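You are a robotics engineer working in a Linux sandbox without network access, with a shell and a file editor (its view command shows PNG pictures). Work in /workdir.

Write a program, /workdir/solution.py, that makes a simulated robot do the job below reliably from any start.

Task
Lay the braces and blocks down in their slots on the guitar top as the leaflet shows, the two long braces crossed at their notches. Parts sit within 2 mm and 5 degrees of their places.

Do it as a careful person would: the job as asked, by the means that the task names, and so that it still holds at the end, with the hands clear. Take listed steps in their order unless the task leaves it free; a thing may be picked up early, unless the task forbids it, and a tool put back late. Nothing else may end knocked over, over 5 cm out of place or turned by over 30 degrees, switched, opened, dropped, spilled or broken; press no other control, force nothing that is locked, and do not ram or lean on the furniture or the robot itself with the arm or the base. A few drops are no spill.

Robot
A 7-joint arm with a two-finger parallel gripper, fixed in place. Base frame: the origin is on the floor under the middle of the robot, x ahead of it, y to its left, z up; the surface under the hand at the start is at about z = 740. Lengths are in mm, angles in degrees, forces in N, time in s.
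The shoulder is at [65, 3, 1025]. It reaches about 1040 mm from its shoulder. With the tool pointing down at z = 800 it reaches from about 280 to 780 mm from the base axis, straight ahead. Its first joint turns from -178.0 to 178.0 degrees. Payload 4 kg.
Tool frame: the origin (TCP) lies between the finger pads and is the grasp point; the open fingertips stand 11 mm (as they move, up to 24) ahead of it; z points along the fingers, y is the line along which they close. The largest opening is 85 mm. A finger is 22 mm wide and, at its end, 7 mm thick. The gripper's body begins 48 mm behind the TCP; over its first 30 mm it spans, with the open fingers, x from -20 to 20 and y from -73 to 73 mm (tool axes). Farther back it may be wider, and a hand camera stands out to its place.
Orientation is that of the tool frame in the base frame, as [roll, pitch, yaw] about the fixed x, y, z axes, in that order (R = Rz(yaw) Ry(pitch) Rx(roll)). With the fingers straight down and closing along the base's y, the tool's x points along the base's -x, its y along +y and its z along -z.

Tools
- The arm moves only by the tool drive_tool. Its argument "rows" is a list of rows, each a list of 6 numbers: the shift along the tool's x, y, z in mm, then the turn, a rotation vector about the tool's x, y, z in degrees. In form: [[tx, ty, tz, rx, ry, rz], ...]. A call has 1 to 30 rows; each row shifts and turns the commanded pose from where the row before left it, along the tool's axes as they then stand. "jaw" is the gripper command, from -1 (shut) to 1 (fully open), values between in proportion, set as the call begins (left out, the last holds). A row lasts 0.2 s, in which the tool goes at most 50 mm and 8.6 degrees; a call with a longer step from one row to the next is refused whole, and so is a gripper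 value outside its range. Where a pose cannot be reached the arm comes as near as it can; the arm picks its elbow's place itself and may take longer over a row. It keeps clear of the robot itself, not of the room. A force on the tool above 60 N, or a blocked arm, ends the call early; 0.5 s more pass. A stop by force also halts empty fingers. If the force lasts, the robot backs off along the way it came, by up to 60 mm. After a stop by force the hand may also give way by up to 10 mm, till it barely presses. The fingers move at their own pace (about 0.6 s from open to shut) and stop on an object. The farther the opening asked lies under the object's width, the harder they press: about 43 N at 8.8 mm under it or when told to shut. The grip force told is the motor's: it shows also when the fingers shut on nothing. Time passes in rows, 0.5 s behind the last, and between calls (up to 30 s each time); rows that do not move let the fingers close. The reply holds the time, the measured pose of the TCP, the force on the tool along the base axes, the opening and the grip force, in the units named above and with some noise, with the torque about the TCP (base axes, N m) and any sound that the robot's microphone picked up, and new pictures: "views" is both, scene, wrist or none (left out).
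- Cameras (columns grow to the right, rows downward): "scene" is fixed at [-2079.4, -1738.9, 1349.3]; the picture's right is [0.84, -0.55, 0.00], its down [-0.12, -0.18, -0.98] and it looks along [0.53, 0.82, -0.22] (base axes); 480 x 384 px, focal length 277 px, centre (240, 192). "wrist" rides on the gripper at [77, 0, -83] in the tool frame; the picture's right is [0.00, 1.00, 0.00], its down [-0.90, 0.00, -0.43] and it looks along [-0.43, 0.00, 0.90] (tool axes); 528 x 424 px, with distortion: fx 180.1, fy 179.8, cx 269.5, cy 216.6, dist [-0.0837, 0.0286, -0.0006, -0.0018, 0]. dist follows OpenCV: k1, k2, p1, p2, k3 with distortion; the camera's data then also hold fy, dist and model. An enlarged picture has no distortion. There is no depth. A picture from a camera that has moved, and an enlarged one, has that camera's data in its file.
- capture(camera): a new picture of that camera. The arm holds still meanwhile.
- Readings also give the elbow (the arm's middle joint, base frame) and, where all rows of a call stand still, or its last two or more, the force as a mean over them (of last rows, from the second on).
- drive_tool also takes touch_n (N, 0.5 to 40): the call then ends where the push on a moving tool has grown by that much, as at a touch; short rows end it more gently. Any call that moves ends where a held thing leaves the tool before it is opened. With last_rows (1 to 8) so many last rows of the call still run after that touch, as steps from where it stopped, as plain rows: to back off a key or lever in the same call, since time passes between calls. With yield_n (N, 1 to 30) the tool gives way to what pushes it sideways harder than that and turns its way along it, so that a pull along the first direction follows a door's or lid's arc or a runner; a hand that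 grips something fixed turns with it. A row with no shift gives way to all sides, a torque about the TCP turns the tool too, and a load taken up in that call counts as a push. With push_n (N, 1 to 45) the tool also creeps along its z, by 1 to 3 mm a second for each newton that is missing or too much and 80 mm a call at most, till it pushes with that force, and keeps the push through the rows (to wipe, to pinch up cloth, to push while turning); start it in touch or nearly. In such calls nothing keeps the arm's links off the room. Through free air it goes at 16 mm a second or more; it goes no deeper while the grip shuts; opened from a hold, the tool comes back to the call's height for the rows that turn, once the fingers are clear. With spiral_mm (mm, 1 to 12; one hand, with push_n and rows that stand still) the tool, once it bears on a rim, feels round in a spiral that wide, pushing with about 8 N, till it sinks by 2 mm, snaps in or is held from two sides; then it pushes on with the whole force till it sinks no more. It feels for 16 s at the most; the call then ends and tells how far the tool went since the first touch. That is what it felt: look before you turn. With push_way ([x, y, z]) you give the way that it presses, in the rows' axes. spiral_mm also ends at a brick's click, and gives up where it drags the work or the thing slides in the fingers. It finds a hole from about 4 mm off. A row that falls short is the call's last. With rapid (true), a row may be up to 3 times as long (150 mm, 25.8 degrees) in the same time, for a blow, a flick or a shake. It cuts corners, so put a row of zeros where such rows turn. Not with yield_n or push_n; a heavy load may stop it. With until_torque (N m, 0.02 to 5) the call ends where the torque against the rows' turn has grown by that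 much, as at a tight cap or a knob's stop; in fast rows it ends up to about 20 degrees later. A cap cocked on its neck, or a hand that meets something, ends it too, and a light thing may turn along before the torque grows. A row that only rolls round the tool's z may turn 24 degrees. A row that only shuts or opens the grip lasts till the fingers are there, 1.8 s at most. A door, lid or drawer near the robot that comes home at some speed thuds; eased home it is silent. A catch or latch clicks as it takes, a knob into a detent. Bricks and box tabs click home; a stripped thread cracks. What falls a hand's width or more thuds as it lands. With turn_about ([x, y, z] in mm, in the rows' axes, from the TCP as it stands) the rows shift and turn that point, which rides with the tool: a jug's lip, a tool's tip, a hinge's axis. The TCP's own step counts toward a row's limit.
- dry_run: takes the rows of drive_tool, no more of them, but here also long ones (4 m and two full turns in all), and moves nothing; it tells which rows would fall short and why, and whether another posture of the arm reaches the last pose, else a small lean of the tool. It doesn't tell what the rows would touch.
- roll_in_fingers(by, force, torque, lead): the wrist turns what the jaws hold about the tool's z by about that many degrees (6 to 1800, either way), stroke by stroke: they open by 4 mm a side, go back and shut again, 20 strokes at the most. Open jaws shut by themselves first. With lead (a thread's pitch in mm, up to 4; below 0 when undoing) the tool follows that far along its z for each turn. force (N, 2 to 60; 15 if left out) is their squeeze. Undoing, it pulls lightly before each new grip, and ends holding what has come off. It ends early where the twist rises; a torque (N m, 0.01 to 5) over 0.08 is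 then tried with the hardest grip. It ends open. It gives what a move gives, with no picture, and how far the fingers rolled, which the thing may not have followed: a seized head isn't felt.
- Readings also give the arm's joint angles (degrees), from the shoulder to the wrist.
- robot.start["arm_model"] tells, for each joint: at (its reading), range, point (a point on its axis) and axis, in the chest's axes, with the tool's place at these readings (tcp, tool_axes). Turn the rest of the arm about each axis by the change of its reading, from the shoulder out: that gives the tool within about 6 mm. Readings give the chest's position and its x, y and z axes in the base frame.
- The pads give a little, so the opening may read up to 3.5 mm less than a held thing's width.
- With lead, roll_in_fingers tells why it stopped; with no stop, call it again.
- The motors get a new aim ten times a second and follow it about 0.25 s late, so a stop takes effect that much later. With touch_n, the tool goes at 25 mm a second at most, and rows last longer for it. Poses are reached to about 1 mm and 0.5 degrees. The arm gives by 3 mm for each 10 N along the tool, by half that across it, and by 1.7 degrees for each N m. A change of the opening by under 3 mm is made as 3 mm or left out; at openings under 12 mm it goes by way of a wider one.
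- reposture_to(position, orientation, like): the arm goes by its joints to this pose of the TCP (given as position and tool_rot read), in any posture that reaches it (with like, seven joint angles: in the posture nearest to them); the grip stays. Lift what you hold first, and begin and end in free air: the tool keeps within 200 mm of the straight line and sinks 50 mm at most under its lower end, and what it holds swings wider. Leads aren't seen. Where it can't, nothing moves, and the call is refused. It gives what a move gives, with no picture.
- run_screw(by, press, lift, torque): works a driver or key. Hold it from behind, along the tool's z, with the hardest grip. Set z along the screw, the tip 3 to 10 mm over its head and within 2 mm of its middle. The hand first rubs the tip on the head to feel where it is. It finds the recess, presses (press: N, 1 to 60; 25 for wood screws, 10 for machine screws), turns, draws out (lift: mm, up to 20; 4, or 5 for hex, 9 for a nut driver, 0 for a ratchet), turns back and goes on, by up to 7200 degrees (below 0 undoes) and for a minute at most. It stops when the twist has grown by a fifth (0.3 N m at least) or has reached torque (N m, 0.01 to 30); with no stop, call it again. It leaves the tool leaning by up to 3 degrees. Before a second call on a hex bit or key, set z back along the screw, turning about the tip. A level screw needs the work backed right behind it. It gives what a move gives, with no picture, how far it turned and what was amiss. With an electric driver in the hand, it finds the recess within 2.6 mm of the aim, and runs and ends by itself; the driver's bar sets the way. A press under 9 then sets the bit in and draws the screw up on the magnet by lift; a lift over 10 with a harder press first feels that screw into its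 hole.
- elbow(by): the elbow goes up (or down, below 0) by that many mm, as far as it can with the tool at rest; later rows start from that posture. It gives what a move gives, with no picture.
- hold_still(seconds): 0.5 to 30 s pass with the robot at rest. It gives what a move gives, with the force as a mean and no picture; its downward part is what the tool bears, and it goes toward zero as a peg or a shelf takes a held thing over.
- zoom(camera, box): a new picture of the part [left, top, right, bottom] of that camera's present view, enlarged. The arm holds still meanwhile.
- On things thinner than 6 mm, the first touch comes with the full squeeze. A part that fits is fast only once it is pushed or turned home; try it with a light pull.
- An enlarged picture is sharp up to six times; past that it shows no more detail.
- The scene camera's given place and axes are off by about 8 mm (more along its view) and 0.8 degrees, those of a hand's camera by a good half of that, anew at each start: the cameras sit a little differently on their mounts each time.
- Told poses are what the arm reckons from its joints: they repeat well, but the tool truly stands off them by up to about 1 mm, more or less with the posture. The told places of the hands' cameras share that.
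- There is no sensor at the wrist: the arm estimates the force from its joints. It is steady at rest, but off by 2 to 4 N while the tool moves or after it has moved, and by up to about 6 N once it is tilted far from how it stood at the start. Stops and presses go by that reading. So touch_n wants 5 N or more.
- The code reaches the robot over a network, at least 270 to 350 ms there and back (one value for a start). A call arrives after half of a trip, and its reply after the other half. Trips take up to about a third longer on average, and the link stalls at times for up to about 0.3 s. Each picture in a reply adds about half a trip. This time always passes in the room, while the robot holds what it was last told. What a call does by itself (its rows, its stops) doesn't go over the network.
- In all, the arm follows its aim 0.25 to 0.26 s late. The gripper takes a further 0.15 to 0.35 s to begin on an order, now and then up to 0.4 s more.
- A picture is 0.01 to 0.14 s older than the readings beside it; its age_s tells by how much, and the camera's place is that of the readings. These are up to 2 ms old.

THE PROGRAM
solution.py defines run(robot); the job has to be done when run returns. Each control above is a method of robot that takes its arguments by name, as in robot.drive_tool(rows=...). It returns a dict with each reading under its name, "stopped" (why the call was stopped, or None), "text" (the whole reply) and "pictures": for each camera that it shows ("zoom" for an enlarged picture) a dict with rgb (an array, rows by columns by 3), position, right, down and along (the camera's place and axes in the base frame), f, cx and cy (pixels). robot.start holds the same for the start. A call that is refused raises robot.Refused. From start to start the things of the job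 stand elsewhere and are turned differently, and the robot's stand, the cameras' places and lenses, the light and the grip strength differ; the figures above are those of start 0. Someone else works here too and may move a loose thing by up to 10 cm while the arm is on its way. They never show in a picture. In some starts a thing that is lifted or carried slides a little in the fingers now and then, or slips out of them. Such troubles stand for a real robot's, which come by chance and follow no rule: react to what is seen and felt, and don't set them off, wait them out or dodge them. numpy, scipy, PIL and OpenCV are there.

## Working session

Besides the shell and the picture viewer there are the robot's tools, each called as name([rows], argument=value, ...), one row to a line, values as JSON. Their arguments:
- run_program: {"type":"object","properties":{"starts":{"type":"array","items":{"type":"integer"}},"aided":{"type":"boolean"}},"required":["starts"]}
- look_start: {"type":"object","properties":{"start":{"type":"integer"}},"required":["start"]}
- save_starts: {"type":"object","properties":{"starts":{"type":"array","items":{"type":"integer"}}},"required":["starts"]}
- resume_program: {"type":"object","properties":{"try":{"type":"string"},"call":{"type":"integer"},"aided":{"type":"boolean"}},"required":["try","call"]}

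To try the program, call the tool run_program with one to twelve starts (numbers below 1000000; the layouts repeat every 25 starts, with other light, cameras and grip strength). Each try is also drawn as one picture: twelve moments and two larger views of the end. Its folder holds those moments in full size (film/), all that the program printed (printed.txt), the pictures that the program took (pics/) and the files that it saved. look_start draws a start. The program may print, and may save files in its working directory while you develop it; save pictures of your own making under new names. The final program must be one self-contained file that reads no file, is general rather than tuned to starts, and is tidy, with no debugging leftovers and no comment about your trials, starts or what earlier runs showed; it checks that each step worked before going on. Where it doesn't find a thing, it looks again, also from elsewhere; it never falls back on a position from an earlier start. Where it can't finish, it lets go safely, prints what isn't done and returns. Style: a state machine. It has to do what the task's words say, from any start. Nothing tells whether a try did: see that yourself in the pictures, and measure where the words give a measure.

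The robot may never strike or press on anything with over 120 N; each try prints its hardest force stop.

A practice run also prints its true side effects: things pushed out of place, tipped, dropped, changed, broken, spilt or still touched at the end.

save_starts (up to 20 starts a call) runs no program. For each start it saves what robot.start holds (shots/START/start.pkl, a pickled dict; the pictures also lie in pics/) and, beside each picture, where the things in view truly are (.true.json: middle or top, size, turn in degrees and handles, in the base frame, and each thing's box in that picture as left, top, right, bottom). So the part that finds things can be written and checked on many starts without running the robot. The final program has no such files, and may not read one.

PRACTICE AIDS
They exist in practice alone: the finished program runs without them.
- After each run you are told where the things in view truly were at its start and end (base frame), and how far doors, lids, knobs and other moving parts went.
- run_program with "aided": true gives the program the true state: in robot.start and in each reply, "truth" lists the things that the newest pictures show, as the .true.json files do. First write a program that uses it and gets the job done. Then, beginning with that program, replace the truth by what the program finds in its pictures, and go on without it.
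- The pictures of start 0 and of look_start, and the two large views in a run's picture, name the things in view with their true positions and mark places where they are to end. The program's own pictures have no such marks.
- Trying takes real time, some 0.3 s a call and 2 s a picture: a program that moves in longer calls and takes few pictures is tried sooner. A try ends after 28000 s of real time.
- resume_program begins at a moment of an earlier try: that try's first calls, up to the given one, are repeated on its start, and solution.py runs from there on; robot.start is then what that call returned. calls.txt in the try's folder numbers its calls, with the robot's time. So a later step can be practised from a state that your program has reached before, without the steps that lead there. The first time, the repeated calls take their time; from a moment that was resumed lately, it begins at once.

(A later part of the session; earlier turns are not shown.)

```bash
cd /workdir/dev && wc -l p*.py && cat p6_job.py | sed -n 1,420p
```

```text
   242 p1_geo.py
   250 p2_vis.py
    46 p2b_fit.py
   144 p3_arm.py
   422 p4_scene.py
   367 p5_plan.py
   766 p6_job.py
  2237 total


# ------------------------------------------------------------------ the job
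# Stations over the board: x, y, the camera's side, lean and distance.
OVER_BOARD = [(-20, 0, 0, 22, 300), (0, 0, 100, 15, 260), (0, 90, 50, 0, 190),
              (0, -90, -50, 0, 190), (0, 0, -100, 15, 260)]
# Stations over the bench: x, y and lean.
OVER_BENCH = [(-70, -200, 3), (-70, -440, 3), (90, -440, 25), (90, -200, 25),
              (90, 200, 25), (90, 410, 25), (-70, 410, 3), (-70, 200, 3)]
# Ways to slide a part that does not drop into its slot: along, across, and its ends round.
SLIDES = [[], [(3, 0, 0), (-3, 0, 0)], [(3, 1.3, 0), (-3, 1.3, 0), (-3, -1.3, 0), (3, -1.3, 0)],
          [(0, 0, 3.5), (0, 0, -3.5), (0, 0, 0), (0, 3, 0), (0, -3, 0)],
          [(4.5, 2.2, 1.2), (-4.5, 2.2, -1.2), (-4.5, 0, 1.2), (4.5, 0, -1.2), (4.5, -2.2, 1.2), (-4.5, -2.2, -1.2)]]
# Where to try the upper brace on the lower one's notch: along and across.
NOTCH_TRIES = [(0, 0), (1, 0), (-1, 0), (0, 1), (0, -1),
               (1.4, 1), (-1.4, -1), (1.4, -1), (-1.4, 1), (2.2, 0), (-2.2, 0)]
PRELOAD = 2.2


class GiveUp(Exception):
    """The job cannot be finished."""


def squared(held, shape, opening):
    """The pose in the tool frame once the pads have squared the part up, and its axis between them."""
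    axis = int(np.argmax(np.abs(held[1, :3]) - np.abs(shape.size - opening - 0.3) / 6))
    normal, middle = held[:3, axis] * np.copysign(1, held[1, axis]), apply(held, (0, 0, shape.height / 2))
    pivot = middle - np.outer(held[:3, 0], held[:3, 0]) @ middle * (axis != 0)
    turn = np.cross(normal, (0, 1, 0))
    turn *= np.degrees(np.arccos(np.clip(normal[1], -1, 1))) / (np.linalg.norm(turn) + 1e-12)
    return pose(pivot * (1, 0, 1)) @ twist(np.r_[0, 0, 0, turn]) @ pose(-pivot) @ held, axis


class Job:
    """A state machine: each state is a method that returns the next state."""

    def __init__(self, robot):
        self.robot, self.arm = robot, Arm(robot)
        self.scene = self.planner = None
        self.slot = self.part = self.grasp = self.held = self.seat = self.stroke = None
        self.sightings, self.searches, self.tries = 0, 0, collections.Counter()
        self.bench_views, self.snags = [], []
        self.review_due, self.nudged, self.crossed, self.unchecked = False, False, False, []

    def run(self):
        state = self.find_template
        while state is not None:
            try:
                log('state', state.__name__)
                state = state()
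            except (Blocked, self.robot.Refused):
                log('TROUBLE', __import__('sys').exc_info()[1])
                state = self.recover
            except Exception as reason:  # GiveUp, or anything unforeseen: the hand is made safe all the same
                log('GIVEUP', __import__('traceback').format_exc())
                self.give_up(reason)
                state = None

    def count(self, what, limit):
        self.tries[what] += 1
        if self.tries[what] > limit:
            raise GiveUp(what)
        return self.tries[what]

    # -------------------------------------------------------------- helpers
    def travel(self, goal, opening=None):
        points = None if self.held is None else apply(self.held, self.part.shape.points[::3])
        goals = self.planner.route(goal, None if self.held is None else self.part, points, opening)
        if goals is None:
            raise Blocked("no free way")
        self.arm.move(*goals, **({} if opening is None else {"jaw": jaw_for(opening)}))
        log('   at', np.round(self.arm.reply["joint angles"]).astype(int).tolist())

    def retreat(self, side=None):
        """Draw the hand up and in, clear of everything, and unwind the arm towards the template."""
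        arm = self.arm
        arm.command, bearing = arm.tool, arm.bearing(arm.tool, 0)
        lifts = [raised(arm.tool, by) for by in (8, 30, 60) if arm.tool[2, 3] < arm.shoulder[2]] or [arm.tool]
        way = arm.shoulder + apply(pose(yaw=bearing), (370, 0, 60)) - lifts[-1][:3, 3]
        steps = int(np.linalg.norm(way) / 35) + 1
        arm.drive(lifts + [shifted(lifts[-1], way * (i + 1) / steps) for i in range(steps)])
        if side is None:
            side = bearing if self.scene is None else arm.bearing(self.scene.board, 0)
        rest = hand(arm.shoulder + apply(pose(yaw=side), (400, 0, 45)), side, 15)
        try:
            arm.unwind(rest)
        except self.robot.Refused:
            arm.move(rest)

    def within_reach(self, T):
        """T, shifted to or from the shoulder as far as the arm needs."""
        outward = np.r_[(T[:3, 3] - self.arm.shoulder)[:2], 0]
        outward /= np.linalg.norm(outward)
        options = (shifted(T, outward * by) for by in sorted(range(-300, 301, 10), key=abs))
        return next((option for option in options if self.arm.reaches(option, 4)), T)

    def look_at(self, *solids, margin=12.0):
        """An enlarged picture of these solids."""
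        points = np.vstack(solids)
        return self.arm.look(np.vstack([points + step for step in corners((-margin, -margin, 0), (margin, margin, 1))]))

    def visit_sides(self, part, back=0.0):
        """Go to each side of the part in turn, for a slanting look from that far `back`."""
        frame, board = stance(part)[0], self.scene.board
        frame = pose(frame[:3, 3], heading(board) + wrap(heading(frame) - heading(board), 180))
        first = 1 if apply(inv(frame), board[:3, 3])[1] < 0 else -1
        for side in (first, -first):
            stations = (self.within_reach(aimed(apply(frame, (-back, aside * side, 0)), yaw, 15, 190 + back / 2))
                        for aside in (85, 50, 15, -40, -120) for yaw in (heading(frame), heading(board)))
            station = next((T for T in stations if self.planner.route(T, opening=85) is not None), None)
            if station is not None:
                self.travel(station, 85)
            yield side

    def next_slot(self):
        return next((slot for slot in range(len(SLOTS)) if slot not in self.scene.laid), None)

    def look_from(self, eyes, yaw, *solids, margin):
        """A list of one picture, set right by the slots' rims, from the first of these places that is free; or none."""
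        turned = hand((0, 0, 0), yaw, 8)
        for eye in eyes:
            station = self.within_reach(shifted(turned, eye - apply(turned, CAMERA_PLACE)))
            if self.planner.route(station, opening=12) is not None:
                self.travel(station, 12)
                view = self.look_at(*solids, margin=margin)
                view.displace(inv(self.drift(view)))
                return [view]
        return []

    def look_round(self, dark, place, guesses, least=0.7):
        """Look at a place from four sides, for a missing part that may lie there in any pose."""
        scene, views, slot = self.scene, [], self.next_slot()
        size = 25 + max(SHAPES[kind].length for kind in scene.missing() if SHAPES[kind].dark == dark) / 2
        for ahead, left in ((1, 1), (-1, 1), (-1, -1), (1, -1)):
            eyes = [place + scene.board[:3, :3] @ (x * ahead, y * left, 160 + size / 4)
                    for x in (80, 50, 20) for y in (90, 45, 0)]
            views += self.look_from(eyes, heading(scene.board), [place], margin=max(size, 60))
        kind, seat = SLOTS[slot][0], self.seat_of(slot)
        if np.linalg.norm(seat[:3, 3] - place) < size:
            tipped = [seat @ pose((0, 0, 3), roll=roll) for roll in (50, -50)]
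            guesses = guesses + [(LOWER if kind == UPPER else kind, T) for T in [seat] + tipped]
        log('   round', place.round(), dump=dict(views=views, scene=scene, dark=dark, place=place, guesses=guesses))
        if views:
            scene.find_stray(views, dark, place, guesses, least)

    def seat_of(self, slot):
        return slot_pose(self.scene.board, slot)

    def drift(self, view):
        """How the board is displaced in this view, which is what the arm is off by here."""
        board, marks = register(view, self.scene.board, self.scene.covered(view),
                                (1.5, 1.5, FIXED, FIXED, FIXED, 0.15), (2.5, 1.5, 1))
        log('   reg', untwist(inv(self.scene.board) @ board).round(2), len(marks[0]), round(marks[3], 2))
        return board @ inv(self.scene.board) if len(marks[0]) > 15 else np.eye(4)

    def sight(self, tool, opening):
        """Look at the loose part from over this pose.  Gives its displacement, None if it is gone."""
        scene, part = self.scene, self.part
        self.travel(raised(tool, ABOVE), opening)
        view = self.look_at(part.solid(), margin=20)
        if scene.on_board(part.solid()):
            bare, mask = scene.evidence_by_hue(view, part.shape.dark, part)[3], view.paint_part(part.kind, part.pose)
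            T, truth = part.pose, float((mask & bare).sum() < 0.35 * mask.sum())
        else:
            T, _, truth = scene.judge([scene.evidence(view, part)], part.kind, part.pose)
        log('   look', untwist(inv(part.pose) @ T).round(2)[[0, 1, 5]], round(truth, 2), dump=dict(views=[view], scene=scene, kind=part.kind, pose=part.pose))
        if truth < 0.6 or np.linalg.norm(T[:3, 3] - part.pose[:3, 3]) > 6:
            scene.loose.remove(part)
            return None
        change, part.pose = T @ inv(part.pose), T
        return change

    def measure_held(self, view, reaches):
        """Find the part's place in the fingers.  Its end counts only as far off as it was looked for."""
        part, scene, expected = self.part, self.scene, self.arm.tool @ self.held
        hidden = scene.covered(view, part, margin=1) | scene.wooden(view)
        T, _ = fit_part([(view, hidden)], part.kind, expected, (3, 0.7, FIXED, FIXED, FIXED, 0.5), reaches)
        along, most = (inv(expected) @ T)[0, 3], 1.6 * reaches[0]
        part.pose = T @ pose((np.clip(along, -most, most) - along, 0, 0))
        log('   inhand', untwist(inv(self.arm.tool @ self.held) @ part.pose).round(2)[[0, 1, 5]], round(_, 2), self.arm.opening, dump=dict(views=[view], held=self.held, kind=part.kind, scene=scene))
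        self.held = inv(self.arm.tool) @ part.pose

    def hop(self, T, clear):
        """Lift the held part to `clear` over the pose T, and take it across to there."""
        arm, goal = self.arm, raised(T, clear) @ inv(self.held)
        self.steer(arm.path([raised(arm.tool, max(0.0, goal[2, 3] - arm.tool[2, 3])), goal], 20))

    def steer(self, poses):
        if self.arm.drive(poses) or self.has_dropped():
            raise Blocked(self.arm.reply["stopped"])

    def touch_down(self, T, clear, doubt=np.inf):
        """Take the held part to `clear` over the pose T and feel it down.  Gives its height over T."""
        self.hop(T, clear)
        self.arm.trust(0.7)
        return self.press(T @ inv(self.held), doubt)

    def sink(self, T, ledge):
        """Aim the held part a little under a ledge that high over T, and slide it about till it gets past."""
        arm, low, length = self.arm, raised(T, ledge - PRELOAD), self.part.shape.length
        goal, rate = low @ inv(self.held), np.degrees(2 / max(length, 100))
        for legs in SLIDES:
            if self.part.kind == UPPER:
                legs = [(np.clip(across, -1.3, 1.3), along, turn) for along, across, turn in legs]
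            goals = [low @ pose((along, across, 0), rate * turn) @ inv(self.held) for along, across, turn in legs]
            self.steer(arm.path(goals + [goal], 1.0 if legs else 2.0, turn=rate) + [goal])
            log('   sink', round(ledge, 1), len(legs), untwist(inv(T @ inv(self.held)) @ arm.tool).round(2), arm.reply["force"])
            if arm.tool[2, 3] < goal[2, 3] + PRELOAD - 1:
                return True
        return False

    def press(self, goal, doubt=np.inf):
        """Feel down to a touch, and again more firmly if it is higher than `doubt`.  Gives the height over the goal."""
        arm = self.arm
        for force in (9, 22):
            touched = arm.feel(raised(goal, min(-22, self.scene.level + 10 - goal[2, 3])), force, 2)
            log('   touch', untwist(inv(goal) @ arm.tool).round(2), arm.reply["force"])
            if not touched or self.has_dropped():
                raise Blocked("nothing was felt")
            if arm.tool[2, 3] - goal[2, 3] < doubt:
                break
        return arm.tool[2, 3] - goal[2, 3]

    def pressing_pose(self, yaw):
        """The shut hand's pose on the middle of the part, once that is home."""
        top = self.scene.level + SLOT_FLOOR + self.part.shape.height
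        return hand((*self.seat[:2, 3], top + tip_length(0)), yaw)

    def has_dropped(self):
        return self.held is not None and self.arm.opening < max(self.grasp.width - 3.5, 1.0)

    def let_go(self, opening, lift=ABOVE):
        arm = self.arm
        arm.set_jaws(min(opening, 85), 3)
        self.held = None
        arm.move(raised(arm.tool, 8), raised(arm.tool, lift))

    def seen_in_slot(self, slot, views):
        """Whether the views show the laid part in its slot, both ends down; its pose is brought up to date."""
        scene, part = self.scene, self.scene.laid[slot]
        seat = max(seatings(part.kind, self.seat_of(slot)), key=lambda T: T[:3, 0] @ part.pose[:3, 0])
        sights = [(view, scene.covered(view, part, margin=1) | scene.wooden(view, slot)) for view in views]
        T, share = fit_part(sights, part.kind, seat, (2, 2, 2, 4, 300 / part.shape.length, 2), (3.5, 2.5, 1.5, 1),
                            SLOT_DEPTH + 0.2)
        wrong = allowed = 0
        for view, hidden in sights:
            mask = cv2.erode(view.paint_part(part.kind, T).astype(np.uint8), np.ones((3, 3), np.uint8)) > 0
            telling = mask & ~hidden & (part.shape.dark | ~scene.wooden(view))
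            wrong += (telling & ((view.blueness > 0.02) | (part.shape.dark & (view.hue < scene.hue)))).sum()
            allowed += 0.4 * telling.sum() + 0.03 * mask.sum()
        along, across, up, _, pitch, turn = untwist(inv(seat) @ T)
        higher_end = up + abs(np.radians(pitch)) * part.shape.length / 2
        log('   check', np.round([along, across, turn], 2), round(share, 2), 'wrong', wrong, int(allowed), 'slot', slot, 'end', round(higher_end, 1), len(views))
        good = (share > 0.65 and wrong <= allowed and higher_end < 2.1 + part.shape.length / 150
                and (np.abs([along, across, turn]) < (2.5, 1.7, 4)).all())
        part.pose = seat @ pose((along, across, 0), turn) if good else seat
        return good

    def board_views(self, stations):
        """Pictures of the template, each set right by the slots' rims."""
        views = []
        for station in stations:
            self.travel(self.within_reach(station), 85)
            views.append(self.arm.look(box=[100, 70, 430, 335]))
            views[-1].displace(inv(self.drift(views[-1])))
        log('   seen', dump=dict(views=views, scene=self.scene, slot=self.slot))
        return views

    # -------------------------------------------------------------- states: getting to know the bench
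    def find_template(self):
        arm = self.arm
        attempt = self.count("the template was not found", 8)
        patch = blue_patch(arm.view(self.robot.start["pictures"]["wrist"]))
        x, y = (1, 0) if patch is None else patch.mean(0) - arm.shoulder[:2]
        side = np.degrees(np.arctan2(y, x)) + (0, 0, 45, -45, 90, -90, 20, -20)[attempt - 1]
        self.retreat(side)
        view = arm.look(box=[0, 0, *PICTURE_SIZE])
        patch = blue_patch(view)
        if patch is None:
            return self.find_template
        guess = pose((*cv2.minAreaRect(patch)[0], BENCH_Z), side)
        self.seat = place_template(view, guess, 60, np.arange(-180, 180, 4.0))
        return self.calibrate

    def calibrate(self):
        arm, board, views, boards = self.arm, self.seat, [], []
        for station in board_stations(board):
            arm.move(station, jaw=1)
            views.append(arm.look(box=[100, 70, 430, 335]))
            boards.append(place_template(views[-1], board, 24, np.arange(-4, 4.1, 1.0)))
        found = calibrate(views, boards, BENCH_Z)
        if found is None:
            return self.find_template
        over_mat = hand(apply(found[0], (60, 45, MAT_TOP + tip_length(0))), heading(board))
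        arm.move(raised(over_mat, 60), raised(over_mat, 15), jaw=-1)
        touched = arm.feel(raised(over_mat, -10), 9) and arm.feel(raised(over_mat, -10), 9)
        level = arm.tool[2, 3] - tip_length(0) - MAT_TOP
        arm.move(raised(over_mat, 120))
        found = calibrate(views, boards, level) if touched and abs(level - BENCH_Z) < 5 else None
        if found is None:
            return self.find_template
        log('level', level, found[1].round(2))
        self.scene, arm.mount_error = Scene(found[0]), found[1]
        self.planner = Planner(arm, self.scene)
        return self.survey

    def survey(self):
        arm, scene, views = self.arm, self.scene, []
        again = self.count("parts were not found where they had been seen", 40) - 1
        sway = np.array([np.sin(2.4 * again), np.sin(1.3 * again)]) * (30, 25)
        for x, y, lean in OVER_BENCH:
            target = apply(scene.board, (x + sway[0], y + sway[1], 0))
            station = self.within_reach(aimed(target, heading(scene.board), lean, 330))
            if scene.bounds is None or views:
                arm.move(station, jaw=1)
            else:
                self.travel(station)
                arm.set_jaws(85, 3)
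            views.append(arm.look(box=[45, 0, 485, 353]))
        if scene.leaflet is None:
            scene.map_bench(views)
        scene.drop_moved(views)
        scene.find_parts(views, fallen=again > 0)
        self.bench_views = views
        log('found', len(scene.loose), [p.kind[:6] + f' {p.pose[2, 2]:.2f}' for p in scene.loose if p.doubt == 'stance'], dump=dict(views=views, scene=scene))
        return self.choose

    def search(self):
        """Look for missing parts on the template, and in odd poses on the bench."""
        scene, slot = self.scene, self.next_slot()
        views = self.bench_views + self.board_views(board_stations(scene.board))
        in_its_slot = SHAPES[SLOTS[slot][0]].dark, self.seat_of(slot)[:3, 3]
        traces = scene.traces(views, 3)[:3] + [in_its_slot] + scene.traces(views, 1)[:2]
        log('   traces', [(d, p.round()) for d, p in traces])
        for dark, place in traces:
            if any(SHAPES[kind].dark == dark for kind in scene.missing()):
                self.look_round(dark, place, [], 0.7 if self.searches < 4 else 0.5)
        return self.choose

    # -------------------------------------------------------------- states: taking a part
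    def choose(self):
        """Settle whatever is in doubt or astray, before the next slot has its turn."""
        scene = self.scene
        self.count("the work does not get on", 400)
        self.part = next((p for p in scene.loose if p.doubt == "stance"), None)
        if self.part is not None:
            return self.examine
        self.searches = self.searches + 1 if scene.missing() else 0
        if 0 < self.searches <= 6:
            return self.survey if self.searches % 2 else self.search
        self.slot = self.next_slot()
        self.part = next((p for p in scene.loose if scene.on_board(p.solid())), None)
        if self.part is not None:
            return self.clear_template
        if self.unchecked:
            return self.check
        if self.review_due:
            return self.review
        return self.finish if self.slot is None else self.select

    def select(self):
        """Pick the part for the slot, and what to do with it.  A failed crossing puts the lower brace in doubt."""
        scene, kind = self.scene, SLOTS[self.slot][0]
        if kind == UPPER and self.crossed:
            self.crossed = False
            scene.unlay(self.slot - 1)
            return self.choose
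        standing = [p for p in scene.loose if p.level and p.pose[2, 2] > 0.5]
        parts = [p for p in standing if p.kind == kind and p.doubt is None]
        for purpose in (LAY, MOVE) if parts else ():
            options = [(*self.planner.grasp(p, purpose, self.seat_of(self.slot)), p) for p in parts]
            _, self.grasp, self.part = min(options, key=lambda option: option[0])
            if self.grasp is not None and len(self.planner.failed) != 2:
                log('SLOT', self.slot, kind, 'cost', round(_, 1), [round(float(v)) for v in self.grasp[1:-1]], purpose[:4], np.round(hand_angles(inv(self.part.pose) @ self.grasp.tool)))
                return self.approach
        if parts:
            return self.make_room
        for part in scene.loose:
            if part.kind == kind or (kind, part.kind) == (UPPER, LOWER):
                self.part = part
                if part.doubt == "notch" or part not in standing:
                    return self.read_notch if part in standing else self.stand_up
        self.count(f"the {kind} was not found", 2)
        scene.loose.clear()
        self.searches = 0
        return self.choose

    def examine(self):
        """Look closely, from two sides, at a part that has been disturbed."""
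        scene, part = self.scene, self.part
        if scene.on_board(part.solid()):
            scene.loose.remove(part)
            self.look_round(part.shape.dark, part.middle, [(part.kind, part.pose)])
            return self.choose
        views = [self.look_at(part.solid(), margin=35) for _ in self.visit_sides(part, 10 + 0.3 * part.shape.length)]
        scene.loose.remove(part)
        scene.drop_moved(views)
        known = len(scene.loose)
        scene.find_parts(views, fallen=True, close=True)
        if part.doubt == "stance" and part.kind in scene.missing():
            T, _, truth = scene.judge([scene.evidence(view) for view in views], part.kind, part.pose)
            if truth > 0.7:
                scene.add(part.kind, T, None)
        log('examined', [(p.kind, p.pose[2, :3].round(2), (p.middle - part.middle).round()) for p in scene.loose[known:]], dump=dict(views=views, scene=scene))
        return self.choose

    def read_notch(self):
        """Tell the long braces and their ends apart, by a slanting look at the middle."""
        part, scene = self.part, self.scene
        for _ in self.visit_sides(part):
            view = self.look_at(apply(part.pose, corners((-45, -5, 0), (45, 5, 16))))
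            _, unknown, _, bare = scene.evidence(view, part)
            T, _ = fit_part([(view, unknown)], LOWER, part.pose, (FIXED, 4, FIXED, FIXED, FIXED, 2), (4, 2))
            options = [(kind, T @ pose(yaw=turn)) for kind in (LOWER, UPPER) for turn in (0, 180)]
            masks = [view.paint_part(*option) for option in options]
            notches = [np.any(masks, 0) & ~mask for mask in masks]
            open_share = [(notch & bare).sum() / max(notch.sum(), 1) for notch in notches]
            log('   notch', np.round(open_share, 2), dump=dict(views=[view], scene=scene, pose=T))
            second, best = np.argsort(open_share)[-2:]
            if open_share[best] > open_share[second] + 0.25:
```

```bash
cd /workdir/dev && cat p6_job.py | sed -n 420,770p
```

```text
            if open_share[best] > open_share[second] + 0.25:
                (part.kind, part.pose), part.doubt = options[best], None
                return self.choose
        self.count("the long braces cannot be told apart", 6)
        scene.loose.remove(part)
        return self.choose

    def approach(self):
        """Look at the part from over it, and come down round it."""
        arm = self.arm
        self.count(f"the {SLOTS[self.slot][0]} would not go into slot {self.slot + 1}", 24)
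        self.planner.failed.append(self.grasp.tool)
        change = self.sight(self.grasp.tool, self.grasp.opening)
        if change is None:
            self.planner.failed.pop()
            return self.choose
        deeper = self.grasp.purpose == LAY and self.part.kind != PLATE and self.tries["empty grips", self.slot] > 1
        tool = raised(change @ self.grasp.tool, -1.0 * deeper)
        arm.move(raised(tool, ABOVE - 12))
        if arm.descend(tool, (7, 4, 0)):
            arm.feel(tool, 7, 3)
        log('   down', untwist(inv(tool) @ arm.tool).round(2), arm.reply["stopped"])
        if arm.tool[2, 3] < tool[2, 3] + 1.5:
            off_its_rest = self.part.kind == PLATE and not self.scene.rested(PLATE, self.part.pose)
            return self.feel_ground if off_its_rest or self.scene.on_board(self.part.middle) else self.grip
        points = apply(inv(arm.tool) @ self.part.pose, self.part.shape.points)
        deep_enough = points[np.abs(points[:, 0]) < FINGER_HALF, 2].min(initial=99) < tip_length(self.grasp.width) - 4
        arm.move(raised(arm.tool, 0.8 if deep_enough else ABOVE))
        self.part.doubt = None if deep_enough else "stance"
        return self.grip if deep_enough else self.choose

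    def feel_ground(self):
        """Feel what a thin or stray part lies on, so that the fingertips close just over that."""
        arm, grasp = self.arm, self.grasp
        if arm.feel(raised(arm.tool, -3), 7, 1):
            growth = tip_length(grasp.width) - tip_length(grasp.opening)
            arm.move(raised(arm.tool, growth + (0.6 if grasp.purpose == LAY else 0.0)))
        return self.grip

    def grip(self):
        arm, part, grasp = self.arm, self.part, self.grasp
        arm.set_jaws(0, 3)
        log('   grip', arm.opening, arm.reply["gripper_force"], arm.reply["force"])
        held, axis = squared(inv(arm.tool) @ part.pose, part.shape, arm.opening)
        width = part.shape.size[axis] if grasp.purpose == MOVE else grasp.width
        widest = min(width + (6 if grasp.purpose == MOVE else 2), grasp.opening - 2)
        if not max(width - 3.5, 1.0) < arm.opening < widest:
            self.tries["empty grips", self.slot] += 1
            self.let_go(grasp.opening)
            part.doubt = "stance"
            return self.choose
        self.planner.failed.clear()
        self.grasp, self.held, self.sightings = grasp._replace(width=width), held, 0
        if grasp.purpose != LAY:
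            return self.set_down
        self.held = held @ pose(yaw=90 * (axis == 0))
        self.measure_held(self.look_at(part.solid()), (2, 1.5, 1))
        return self.carry

    # -------------------------------------------------------------- states: laying it
    def carry(self):
        """Bring the part beside its slot, and see both in one picture."""
        arm, part = self.arm, self.part
        laying = self.planner.laying(part, self.held, self.seat_of(self.slot), self.grasp.width)
        self.sightings += 1
        if laying is None or self.sightings > 3:
            return self.set_down
        seat = laying[1]
        self.travel(self.planner.hover(part, self.held, seat))
        part.pose = arm.tool @ self.held
        view = self.look_at(part.solid(), apply(seat, part.shape.corners))
        self.measure_held(view, (5, 3, 1.5, 1))
        self.seat = self.drift(view) @ seat
        return {PLATE: self.lower, UPPER: self.cross}.get(part.kind, self.rest_on_rim)

    def rest_on_rim(self):
        """Rest the part on the mat by its slot, which levels it and tells how low it hangs."""
        arm, part = self.arm, self.part
        rest = self.planner.on_rim(part, self.held, self.seat, self.grasp.width)
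        arm.move(raised(rest, HOVER - 6) @ inv(self.held))
        height = self.touch_down(rest, 7, 1.2)
        self.held = inv(arm.tool) @ raised(arm.tool @ self.held, -height)
        return self.lower if abs(height) < 1.2 else self.lift_off

    def cross(self):
        """Lower the upper brace into the notch, turned a little for more play.

        It is lifted between tries, since sliding it along would roll the lower brace over."""
        arm, height = self.arm, self.part.shape.height
        turn, clear = pose((NOTCH_AT, 0, 0), -3) @ pose((-NOTCH_AT, 0, 0)), height + 3
        self.crossed = True
        arm.move(raised(self.seat @ turn, HOVER - 6) @ inv(self.held))
        for along, across in NOTCH_TRIES:
            T = self.seat @ pose((along, across, 0)) @ turn
            self.hop(T, clear)
            goal = raised(T, SLOT_DEPTH + 1) @ inv(self.held)
            for over in (6, 0):
                arm.trust(0.7)
                if arm.feel(raised(goal, over), 7, 2):
                    break
            log('   peck', along, across, untwist(inv(T @ inv(self.held)) @ arm.tool).round(2), arm.reply["force"], bool(arm.reply["stopped"]))
            if arm.tool[2, 3] < goal[2, 3] + 1:
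                self.seat = self.seat @ pose((0.6 * along, 0.6 * across, 0))
                return self.lower
            clear = arm.tool[2, 3] - goal[2, 3] + SLOT_DEPTH + 5.5
        return self.lift_off

    def lower(self):
        """Work the part into its slot: past the rim, then with both ends, as far as the fingers let it."""
        fingertips = apply(inv(self.held), hand_points(round(self.grasp.width)))[:, 2].min()
        lowest = max(0.0, SLOT_DEPTH - fingertips)
        if lowest > 1.2:
            self.touch_down(self.seat, SLOT_DEPTH + 1.5)
            return self.release
        for _ in range(3 if self.part.kind == UPPER else 1):
            self.hop(self.seat, SLOT_DEPTH + 1.5)
            self.arm.trust(0.7)
            if self.sink(self.seat, SLOT_DEPTH) and (self.sink(self.seat, lowest + SLOT_DEPTH / 2) or lowest > 0.6):
                return self.release
        return self.lift_off

    def lift_off(self):
        """Lift the part straight off the template, to measure it again or to take it anew."""
        self.arm.move(raised(self.arm.tool, HOVER))
        return self.set_down if self.part.kind == UPPER else self.carry

    def release(self):
        self.part.pose = self.arm.tool @ self.held
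        self.let_go(self.grasp.width + RELEASE, 15 + self.part.shape.height / 2)
        return self.press_home

    def press_home(self):
        """Press on the part with the shut fingers, whose height tells whether it is home."""
        arm, part = self.arm, self.part
        goal = self.pressing_pose(hand_angles(arm.tool)[0])
        arm.move(raised(goal, 10))
        arm.set_jaws(0, 3)
        height = self.press(goal, 0.9)
        if part.kind == PLATE and height > 0.9 and not self.nudged:
            return self.nudge
        self.nudged, across = False, 1.0 if part.shape.width > part.shape.height else 0.6
        for sweep in () if part.kind == PLATE else (4.0, 7.0):
            if 0.9 < height < SLOT_DEPTH + 1.5:
                legs = [(0, 0), (1, 0), (-1, 0), (0, 0), (0, across), (0, -across), (0, 0)]
                arm.drive(arm.path([goal @ pose((sweep * x, sweep * y, 5 - height)) for x, y in legs]
                                   + [raised(goal, height + 3)], 3))
                height = self.press(goal)
        arm.move(raised(arm.tool, 8), raised(goal, ABOVE), jaw=jaw_for(part.shape.width + RELEASE))
        if not -1.8 < height <= 0.9:
            part.doubt = "stance"
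            return self.choose
        self.scene.loose.remove(part)
        self.scene.laid[self.slot], self.tries["found in", self.slot] = part, 0
        self.unchecked.append(self.slot)
        self.review_due |= self.next_slot() is None
        return self.check

    def nudge(self):
        """Push towards the slot from each side, just over the mat: that gets the thin plate off the rim."""
        arm, shape = self.arm, self.part.shape
        self.count("the plate does not drop into its slot", 8)
        middle = raised(self.pressing_pose(hand_angles(arm.tool)[0]), SLOT_DEPTH - shape.height)
        for turn in (90, 270, 0, 180):
            edge = shape.width / 2 + FINGER_THICK if turn % 180 else shape.length / 2 + FINGER_HALF
            start, end = (shifted(middle, (self.seat @ pose(yaw=turn))[:3, 0] * (edge + by)) for by in (13, -1.3))
            arm.move(raised(arm.tool, max(0.0, middle[2, 3] + 18 - arm.tool[2, 3])), raised(start, 18), jaw=-1)
            height = self.press(start) + 1.0
            arm.drive(arm.path([raised(start, height), raised(end, height)], 3) + [raised(end, height)])
            log('   nudge', untwist(inv(end) @ arm.tool).round(2), arm.reply["force"])
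        arm.move(raised(arm.tool, 12))
        self.nudged = True
        return self.press_home

    def check(self):
        """See from both sides that a part has stayed in its slot.  After three doubts, the touch alone counts."""
        scene, slot = self.scene, self.unchecked.pop()
        part, yaw, views = scene.laid[slot], hand_angles(self.arm.tool)[0], []
        for side in (1, -1):
            eyes = [apply(part.pose, (0, side * aside, 165 + part.shape.length / 4)) for aside in (85, 60, 30)]
            views += self.look_from(eyes, yaw, part.solid(), margin=25)
        log('   seen', dump=dict(views=views, scene=self.scene, slot=slot))
        if not self.seen_in_slot(slot, views) and self.tries["doubts", slot] < 3:
            self.tries["doubts", slot] += 1
            scene.unlay(slot)
        return self.choose

    def review(self):
        """Look over the whole template with the hand clear of it."""
        views = self.board_views(board_stations(self.scene.board)[::-1])
        self.unchecked = [slot for slot in self.scene.laid if not self.seen_in_slot(slot, views)]
        self.review_due = False
        return self.choose

    def finish(self):
        self.travel(self.within_reach(board_stations(self.scene.board)[0]), 85)
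        print("All braces and blocks lie in their slots.")

    # -------------------------------------------------------------- states: getting a part within reach
    def clear_template(self):
        """Press home a stray part that has come to lie in the slot; take any other off the template.

        A part that seems half in the slot and offers no grip is pressed too: the touch tells how it lies."""
        part, kind, seat = self.part, SLOTS[self.slot][0], self.seat_of(self.slot)
        self.review_due, self.grasp = True, self.planner.grasp(part, MOVE)[1]
        log('   clear', part.kind, untwist(inv(self.scene.board) @ part.pose).round(), self.grasp and np.round(self.grasp[1:-1]))
        misses = np.abs([untwist(inv(T) @ part.pose) for T in seatings(part.kind, seat) + [seat @ pose(yaw=180)]])
        near, half_in = ((misses < times * np.array((3.5, 3.5, 4, 20, 8, 6))).all(1).any() for times in (1, 3.5))
        half_in &= kind == PLATE or self.grasp is None
        if (part.shape.size == SHAPES[kind].size).all() and (near or half_in):
            self.tries["found in", self.slot] += 1
            if self.tries["found in", self.slot] <= (4 if self.grasp is None else 1):
                self.seat, part.kind, part.pose, part.doubt = seat, kind, seat, None
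                yaw = heading(self.scene.board) + wrap(heading(seat) - heading(self.scene.board), 180)
                self.travel(raised(self.pressing_pose(yaw), HOVER), part.shape.width + RELEASE)
                return self.nudge if kind == PLATE and not near else self.press_home
        return self.make_room if self.grasp is None else self.approach

    def set_down(self):
        """Put the part down in the open, to take it anew."""
        arm, part = self.arm, self.part
        unsure = self.grasp.purpose == TURN or self.scene.on_board(part.solid()) or not part.level
        place = self.planner.free_place(part, self.held, self.grasp, [place for place, _ in self.snags])
        if place is None:
            raise GiveUp(f"there is no room to set the {part.kind} down")
        self.travel(raised(place, 25))
        height = self.press(place, 5.5)
        if height > 5.5 and all(abs(height - other) > 1.5 for _, other in self.snags[-1:]):
            self.count("the bench is not clear", 8)
            self.snags.append((place[:3, 3], height))
            return self.set_down
        part.pose = arm.tool @ self.held
        part.pose = laid_flat(part, self.scene.level)
        if unsure or height > 5.5 or part.pose[2, 2] < 0.5:
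            part.doubt = "stance"
        arm.move(raised(arm.tool, 1.2))
        self.let_go(arm.opening + RELEASE + 2)
        if self.grasp.purpose == TURN:
            self.retreat()
        return self.choose

    def stand_up(self):
        """Turn a fallen part over in the hand or by a push, or first make or find room for that."""
        part = self.part
        if self.scene.lies_flat(part):
            self.grasp = self.planner.grasp(part, TURN)[1]
            if self.grasp is not None:
                return self.approach
            self.stroke = self.planner.tipping(part)
            if self.stroke is not None:
                return self.push
            places = self.planner.rolling_places(part) if needs_rolling(part) else []
            if places and places[0][1]:
                zone, (self.part, *_) = places[0]
                self.planner.kept_free.append(zone)
        self.grasp = self.planner.grasp(self.part, MOVE)[1]
        return self.make_room if self.grasp is None else self.approach

    def make_room(self):
        """Drag a part that cannot be gripped into the open, or else get a neighbour out of the way."""
        part = self.part
        frame, axes = stance(part)
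        self.planner.kept_free.append(frame @ np.diag([*part.shape.size[axes[:2]] / 2 + 60, 1000, 1]))

        def gap(other):
            return np.linalg.norm(apply(other.pose, other.shape.points[::4])[:, None]
                                  - apply(part.pose, part.shape.points[::4]), axis=2).min()

        for self.part in sorted((other for other in self.scene.loose if gap(other) < 40), key=gap):
            self.grasp = None if self.part is part else self.planner.grasp(self.part, MOVE)[1]
            if self.grasp is not None:
                return self.approach
            self.stroke = self.planner.drag(self.part)
            if self.stroke is not None and self.tries["drags", self.slot, self.part.kind] < 4:
                self.tries["drags", self.slot, self.part.kind] += 1
                return self.push
        self.part, self.grasp = part, self.planner.grasp(part, MOVE, daring=True)[1]
        if self.grasp is not None:
            return self.approach
        self.count(f"the {part.kind} cannot be reached", 4)
        part.doubt = "stance"
        return self.choose

    def push(self):
        """Make the planned stroke with the shut fingers, its height taken from a touch at its start."""
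        arm = self.arm
        self.count(f"the {SLOTS[self.slot][0]} would not go into slot {self.slot + 1}", 24)
        change = self.sight(self.stroke.start, 60)
        if change is None:
            return self.choose
        start, end = change @ self.stroke.start, change @ self.stroke.end
        arm.move(raised(start, 45), jaw=-1)
        arm.set_jaws(0, 3)
        arm.move(raised(start, 25))
        height = self.press(start, 2.5)
        if height < 2.5:
            end = raised(end, height)
            arm.move(raised(start, end[2, 3] - start[2, 3]))
            if not arm.feel(end, 30, 3):
                log('   pushed', untwist(inv(end) @ arm.tool).round(2), arm.reply["force"])
                arm.drive([shifted(end, step) for step in self.stroke.arc], touch_n=30)
            log('   arc', arm.reply["force"], arm.reply["stopped"])
            self.part.pose = change @ self.stroke.result
        self.planner.failed.clear()
        arm.move(raised(arm.tool, 8), raised(arm.tool, ABOVE))
        return self.examine

    # -------------------------------------------------------------- states: trouble
    def recover(self):
        """Get clear after a move that went wrong, and see whether the part is still held."""
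        log('   opening', self.arm.opening, self.arm.tool[:3, 3].round())
        if self.has_dropped():
            print(f"The {self.part.kind} has slipped out of the fingers.")
            self.scene.loose.remove(self.part)
            self.held = None
        else:
            self.count("the arm was blocked again and again", 12)
        if self.scene is None:
            return self.find_template
        self.retreat()
        return self.choose if self.held is None else self.set_down

    def give_up(self, reason):
        """Put down what is held, draw the hand clear and tell what is left to do."""
        for step in (self.set_down, self.lower_and_open):
            with contextlib.suppress(Blocked, GiveUp, self.robot.Refused):
                if self.held is not None:
                    step()
        with contextlib.suppress(Blocked, self.robot.Refused):
            self.retreat()
        laid = {} if self.scene is None else self.scene.laid
        print(f"Not finished: {reason}. Not laid:",
              ", ".join(kind for slot, (kind, *_) in enumerate(SLOTS) if slot not in laid))

    def lower_and_open(self):
        arm = self.arm
        arm.move(raised(arm.tool, 10))
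        arm.feel(raised(arm.tool, self.scene.level - arm.tool[2, 3]), 9, 3)
        self.let_go(arm.opening + 20)


def board_stations(board):
    return [aimed(apply(board, (x, y, MAT_TOP)), heading(board) + yaw, lean, distance)
            for x, y, yaw, lean, distance in OVER_BOARD]


def run(robot):
    Job(robot).run()
```

```bash
cd /workdir/dev && grep -n "look \[" ../runs/064_start75/log.txt | tail -22; grep -n "" ../runs/064_start75/log.txt | sed -n '690,800p' | cut -c1-200; cat dl.py
```

```text
256: 454.4    look [-0.29  0.49  0.15] 0.98  #36
286: 501.6    look [0.17 0.19 0.  ] 1.0  #40
315: 545.0    look [-0.4   0.07  0.03] 1.0  #44
344: 590.1    look [ 0.19 -0.39  0.03] 1.0  #48
398: 659.4    look [-0.42 -0.01 -0.08] 1.0  #56
427: 703.1    look [ 0.  0. -0.] 0.0  #60
447: 753.7    look [7.21 0.31 0.02] 1.0  #64
467: 808.9    look [10.29  0.73  0.08] 1.0  #68
487: 865.6    look [10.31  0.18  0.08] 1.0  #72
507: 922.8    look [8.64 0.5  0.03] 1.0  #76
527: 978.7    look [10.58  0.48  0.07] 1.0  #80
547:1034.8    look [10.51  0.72  0.12] 1.0  #84
567:1091.2    look [ 8.73  0.33 -0.01] 1.0  #88
587:1148.3    look [9.43 0.61 0.04] 1.0  #92
609:1208.7    look [10.43  0.75 -0.21] 1.0  #97
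629:1266.8    look [8.97 0.39 0.03] 1.0  #101
649:1323.0    look [6.16 0.8  0.04] 1.0  #105
669:1380.5    look [11.55  0.23  0.06] 1.0  #109
691:1438.6    look [ 1.92  0.87 -0.23] 1.0  #114
784:1601.0    look [ 1.29 -0.19 -0.08] 1.0  #122
815:1656.8    look [-0.24 -0.57  0.03] 0.99  #126
844:1703.5    look [-0.83  0.93  0.41] 0.99  #130
690:1438.6    at [-41, 62, 84, 104, -64, 78, -84] 
691:1438.6    look [ 1.92  0.87 -0.23] 1.0  #114
692:1445.8    down [-0.07 -0.05  0.22 -0.    0.   -0.22] None 
693:1445.8 state grip 
694:1447.7    grip 8.8 39.0 [0.5, -1.8, -0.7] 
695:1447.7    inhand [ 3.2  -0.01  0.08] 0.6 8.8  #115 truth [-6.8  0.5 -0.7] -1 tilt 0
696:1447.7 state carry 
697:1457.3    at [-9, 43, 42, 101, -36, 50, 71] 
698:1457.3    inhand [ 3.84  0.1  -0.1 ] 0.7 8.8  #116 truth [-9.2  1.1 -0.2] 0 tilt 0
699:1457.3    reg [ 0.28  0.06 -0.    0.    0.   -0.03] 112 0.91 
700:1457.3 state cross 
701:1464.2    peck 0 0 [ 0.46  0.27 -7.72  0.1   0.1  -0.21] [-1.7, -0.1, 6.5] False 
702:1468.7    peck 1 0 [-0.24  0.52 -7.91 -0.1  -0.2   0.19] [-1.5, 0.5, -0.5] True 
703:1473.2    peck -1 0 [ 0.26  0.11 -7.82 -0.1  -0.1   0.19] [0.3, 1.6, -0.2] True 
704:1477.7    peck 0 1 [-0.18 -0.04 -7.82 -0.1  -0.1   0.29] [-1.2, -0.2, -1.2] True 
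705:1482.3    peck 0 -1 [ 0.01  0.17 -7.92 -0.1  -0.1  -0.21] [-0.8, -0.7, -1.2] True 
706:1486.5    peck 1.4 1 [-0.28  0.14 -7.81  0.2  -0.   -0.01] [0.4, 1.0, 0.2] True 
707:1491.3    peck -1.4 -1 [-0.39  0.19 -7.91  0.2   0.1  -0.01] [-0.5, 3.0, 0.2] True 
708:1495.8    peck 1.4 -1 [-0.29 -0.16 -7.81  0.2   0.2  -0.01] [-2.4, 1.1, -0.6] True 
709:1500.8    peck -1.4 1 [ 0.82 -0.01 -7.72  0.2   0.2  -0.01] [-0.9, 0.1, -0.6] True 
710:1505.5    peck 2.2 0 [ 0.57 -0.12 -7.52  0.2   0.2  -0.01] [-0.6, 0.7, -0.3] True 
711:1510.0    peck -2.2 0 [-0.14  0.55 -7.62  0.    0.    0.09] [0.2, -0.3, -1.8] True 
712:1510.0 state lift_off 
713:1511.3 state set_down 
714:1514.2    at [14, 57, 50, 81, -46, 63, -1] 
715:1518.8    touch [ 0.56 -0.96  1.65 -0.1  -0.2  -0.1 ] [-1.0, -1.5, -1.0] 
716:1523.7 state choose 
717:1523.7 state examine 
718:1526.0    at [50, 46, 62, 99, -39, 49, -21] 
719:1529.1    at [43, 30, 64, 124, -37, 33, -1] 
720:1529.1 examined [('long lower brace', array([-0., -0.,  1.]), array([-9.,  8., -0.]))]  #117
721:1529.1 state choose 
722:1529.1 state select 
723:1529.1 state choose 
724:1529.1 state examine 
725:1535.7    at [3, 40, 52, 101, -39, 51, 19] 
726:1535.7    reg [ 0.48  0.17 -0.    0.   -0.   -0.14] 283 0.77 
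727:1538.8    at [25, 24, 61, 129, -34, 36, 15] 
728:1538.8    reg [-0.21  0.09 -0.   -0.    0.   -0.01] 345 0.89 
729:1542.0    at [-12, 20, 56, 131, -35, 35, 49] 
730:1542.0    reg [-0.07 -0.17 -0.   -0.    0.   -0.05] 291 0.78 
731:1545.1    at [-20, 37, 50, 103, -41, 50, 43] 
732:1545.1    reg [ 0.71  0.34  0.    0.    0.   -0.02] 374 0.97 
733:1545.1    round [ 413. -308.  762.]  #118
734:1545.1    strays [('long ', 4293, 0.92), ('long ', 4163, 0.9), ('long ', 4163, 0.9), ('long ', 4115, 0.89), ('long ', 4003, 0.87), ('long ', 3484, 0.9), ('long ', 2715, 0.66), ('long ', 2668, 0.65
735:1545.1 state choose 
736:1545.1 state clear_template 
737:1545.1    clear long lower brace [ 10.  -7.  16.   0.  -0. 132.] [21.  9.  0.  0.] 
738:1556.5    at [-5, 50, 61, 101, -50, 60, -8] 
739:1556.5 state press_home 
740:1562.1    touch [-0.13 -0.46  0.06  0.1   0.    0.4 ] [-1.9, 0.5, -1.1] 
741:1564.0 state check 
742:1566.0    at [18, 32, 77, 121, -37, 50, -13] 
743:1566.0    reg [ 0.5   0.34 -0.    0.    0.   -0.02] 261 1.0 
744:1569.1    at [13, 48, 69, 92, -43, 66, -29] 
745:1569.1    reg [ 1.77  1.13 -0.    0.   -0.   -0.08] 214 0.84 
746:1569.1    seen  #119
747:1569.1    check [1.99 1.14 0.09] 0.97 wrong 0 1259 slot 12 end 2.0 2 
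748:1569.1 state choose 
749:1569.1 state review 
750:1573.6    at [11, 56, 84, 92, -42, 78, -70] 
751:1573.6    reg [ 0.82  0.13 -0.    0.    0.   -0.05] 228 0.99 
752:1577.7    at [-15, 47, 61, 101, -46, 61, -3] 
753:1577.7    reg [ 0.26 -0.03  0.    0.    0.    0.04] 138 1.0 
754:1582.6    at [-6, 40, 36, 96, -28, 53, 58] 
755:1582.6    reg [ 0.59  0.25  0.    0.   -0.    0.03] 167 0.86 
756:1586.4    at [-38, 31, 20, 94, -27, 65, 124] 
757:1586.4    reg [ 0.31  0.46  0.    0.    0.   -0.01] 175 0.92 
758:1591.4    at [12, 12, 59, 123, -22, 30, 16] 
759:1591.4    reg [ 0.32 -0.01 -0.    0.    0.    0.  ] 258 1.0 
760:1591.4    seen  #120
761:1591.4    check [ 0.18 -0.19  0.12] 1.0 wrong 0 602 slot 0 end 0.9 5 
762:1591.4    check [-0.52 -0.11  0.27] 0.98 wrong 78 718 slot 1 end -1.0 5 
763:1591.4    check [0.17 0.32 0.01] 1.0 wrong 373 3312 slot 2 end -0.9 5 
764:1591.4    check [ 0.47 -0.91  0.19] 1.0 wrong 1 141 slot 3 end -0.3 5 
765:1591.4    check [-0.8   0.63 -0.06] 1.0 wrong 0 60 slot 4 end 1.1 5 
766:1591.4    check [-0.72 -1.06 -0.17] 0.97 wrong 15 153 slot 5 end 0.1 5 
767:1591.4    check [-0.03  0.28 -0.1 ] 1.0 wrong 28 172 slot 6 end -0.1 5 
768:1591.4    check [-0.61 -0.41  0.19] 1.0 wrong 0 75 slot 7 end 1.4 5 
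769:1591.4    check [0.74 0.18 0.29] 1.0 wrong 91 212 slot 8 end 0.2 5 
770:1591.4    check [-0.24 -0.35  0.1 ] 0.97 wrong 0 1081 slot 9 end 0.8 5 
771:1591.4    check [0.85 0.27 0.06] 1.0 wrong 1 318 slot 10 end 1.0 5 
772:1591.4    check [-0.11 -0.37 -0.03] 1.0 wrong 0 392 slot 11 end -0.1 5 
773:1591.4    check [0.3  0.21 0.01] 0.99 wrong 0 1413 slot 12 end 0.5 5 
774:1591.4 state choose 
775:1591.4 state select 
776:1591.4 state read_notch 
777:1598.2    at [32, 49, 46, 92, -34, 43, -22] 
778:1598.2    notch [0.   0.   0.68 0.02]  #121
779:1598.2 state choose 
780:1598.2 state select 
781:1598.2 SLOT 13 long upper brace cost 0.2 [21, 9, 0, 0] lay  [-0.  0.  0.] 
782:1598.2 state approach 
783:1601.0    at [10, 50, 41, 79, -34, 64, -9] 
784:1601.0    look [ 1.29 -0.19 -0.08] 1.0  #122
785:1608.4    down [-0.05  0.18 -0.64  0.2   0.2   0.04] None 
786:1608.4 state grip 
787:1610.3    grip 9.2 38.5 [-2.5, 1.7, -3.3] 
788:1610.3    inhand [-0.06 -0.03  0.16] 1.0 9.2  #123 truth [ 1.2 -0.7 -0.8] -0 tilt 0
789:1610.3 state carry 
790:1614.6    at [-18, 39, 27, 101, -24, 45, 60] 
791:1614.6    inhand [ 0.01  0.22 -0.2 ] 1.0 8.8  #124 truth [ 1.3  0.4 -0.4] 0 tilt 1
792:1614.6    reg [ 0.38  0.13 -0.    0.    0.   -0.04] 111 0.9 
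793:1614.6 state cross 
794:1621.5    peck 0 0 [ 0.43 -0.11 -7.55 -0.2  -0.2   0.1 ] [-1.6, -0.5, 3.9] False 
795:1626.0    peck 1 0 [ 0.23  0.34 -7.25 -0.   -0.3   0.2 ] [-1.2, 1.6, 2.1] False 
796:1630.5    peck -1 0 [-0.18 -0.36 -4.35  0.   -0.1  -0.3 ] [-0.3, 0.2, -0.7] False 
797:1630.5 state lower 
798:1633.7    sink 3.7 0 [-0.56 -0.07 -1.05 -0.   -0.1   0.  ] [-1.4, -0.5, -3.0] 
799:1634.9    sink 1.9 0 [-0.55 -0.27 -0.05 -0.   -0.1   0.  ] [-0.6, 0.3, -2.4] 
800:1634.9 state release 
from lib import *
import json,glob,pickle
def load(f,err,opening=85):
    d=json.load(open(f[:-4]+'.json')); d['rgb']=cv2.imread(f)[:,:,::-1]; return View(d,opening,err)
def draw(v,kind,T,im=None,col=(255,0,255),k=1):
    im=cv2.resize(v.rgb.astype(np.uint8)[:,:,::-1],None,fx=k,fy=k,interpolation=cv2.INTER_CUBIC) if im is None else im
    for f in SHAPES[kind].faces: cv2.polylines(im,[np.rint(((v.project(apply(T,f))+.5)*k-.5)*16).astype(np.int32)],True,col,1,cv2.LINE_AA,4)
    return im
def sheet(ims,n,path='../pics/a.png',size=None):
    if size: ims=[cv2.resize(i,size,interpolation=cv2.INTER_AREA) for i in ims]
    ims=list(ims)+[ims[0]*0]*(-len(ims)%n); cv2.imwrite(path,np.vstack([np.hstack(ims[i:i+n]) for i in range(0,len(ims),n)]))
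def truth(s):
    th={}
    for c in ('scene','wrist'):
        for t in json.load(open(f'../shots/{s%25}/pics/000_{c}.true.json'))['things']: th[(t['name'],tuple(t['centre']))]=t
    return list(th.values())
def loadd(f):
    D=pickle.load(open(f,'rb')); D['views']=[View(d,d['opening'],d['err']) for d in D['views']]; s=D['scene']; S=Scene(s['board']); S.bounds,S.leaflet,S.rest=s['bounds'],s['leaflet'],s['rest']; S.hue=s.get('hue')
    for k,T,sure in s['loose']: S.loose.append(Part(k,T)); S.loose[-1].doubt=sure
    S.laid={i:Part(*v) for i,v in s['laid'].items()}; D['scene']=S; return D
def bgr(v): return v.rgb.astype(np.uint8)[:,:,::-1].copy()
def edge(im,m,col=(255,0,255)): cv2.drawContours(im,cv2.findContours(m.astype(np.uint8),cv2.RETR_LIST,1)[0],-1,col,1); return im
def crop(v,im,P,r,size=300):
    c=v.project(np.array(P,float)); return cv2.resize(cv2.getRectSubPix(im,(2*r,2*r),tuple(map(float,c))),(size,size),interpolation=cv2.INTER_CUBIC)
log=lambda *a,**k:None
import lib; lib.log=lambda *a,**k: print(*a)
```

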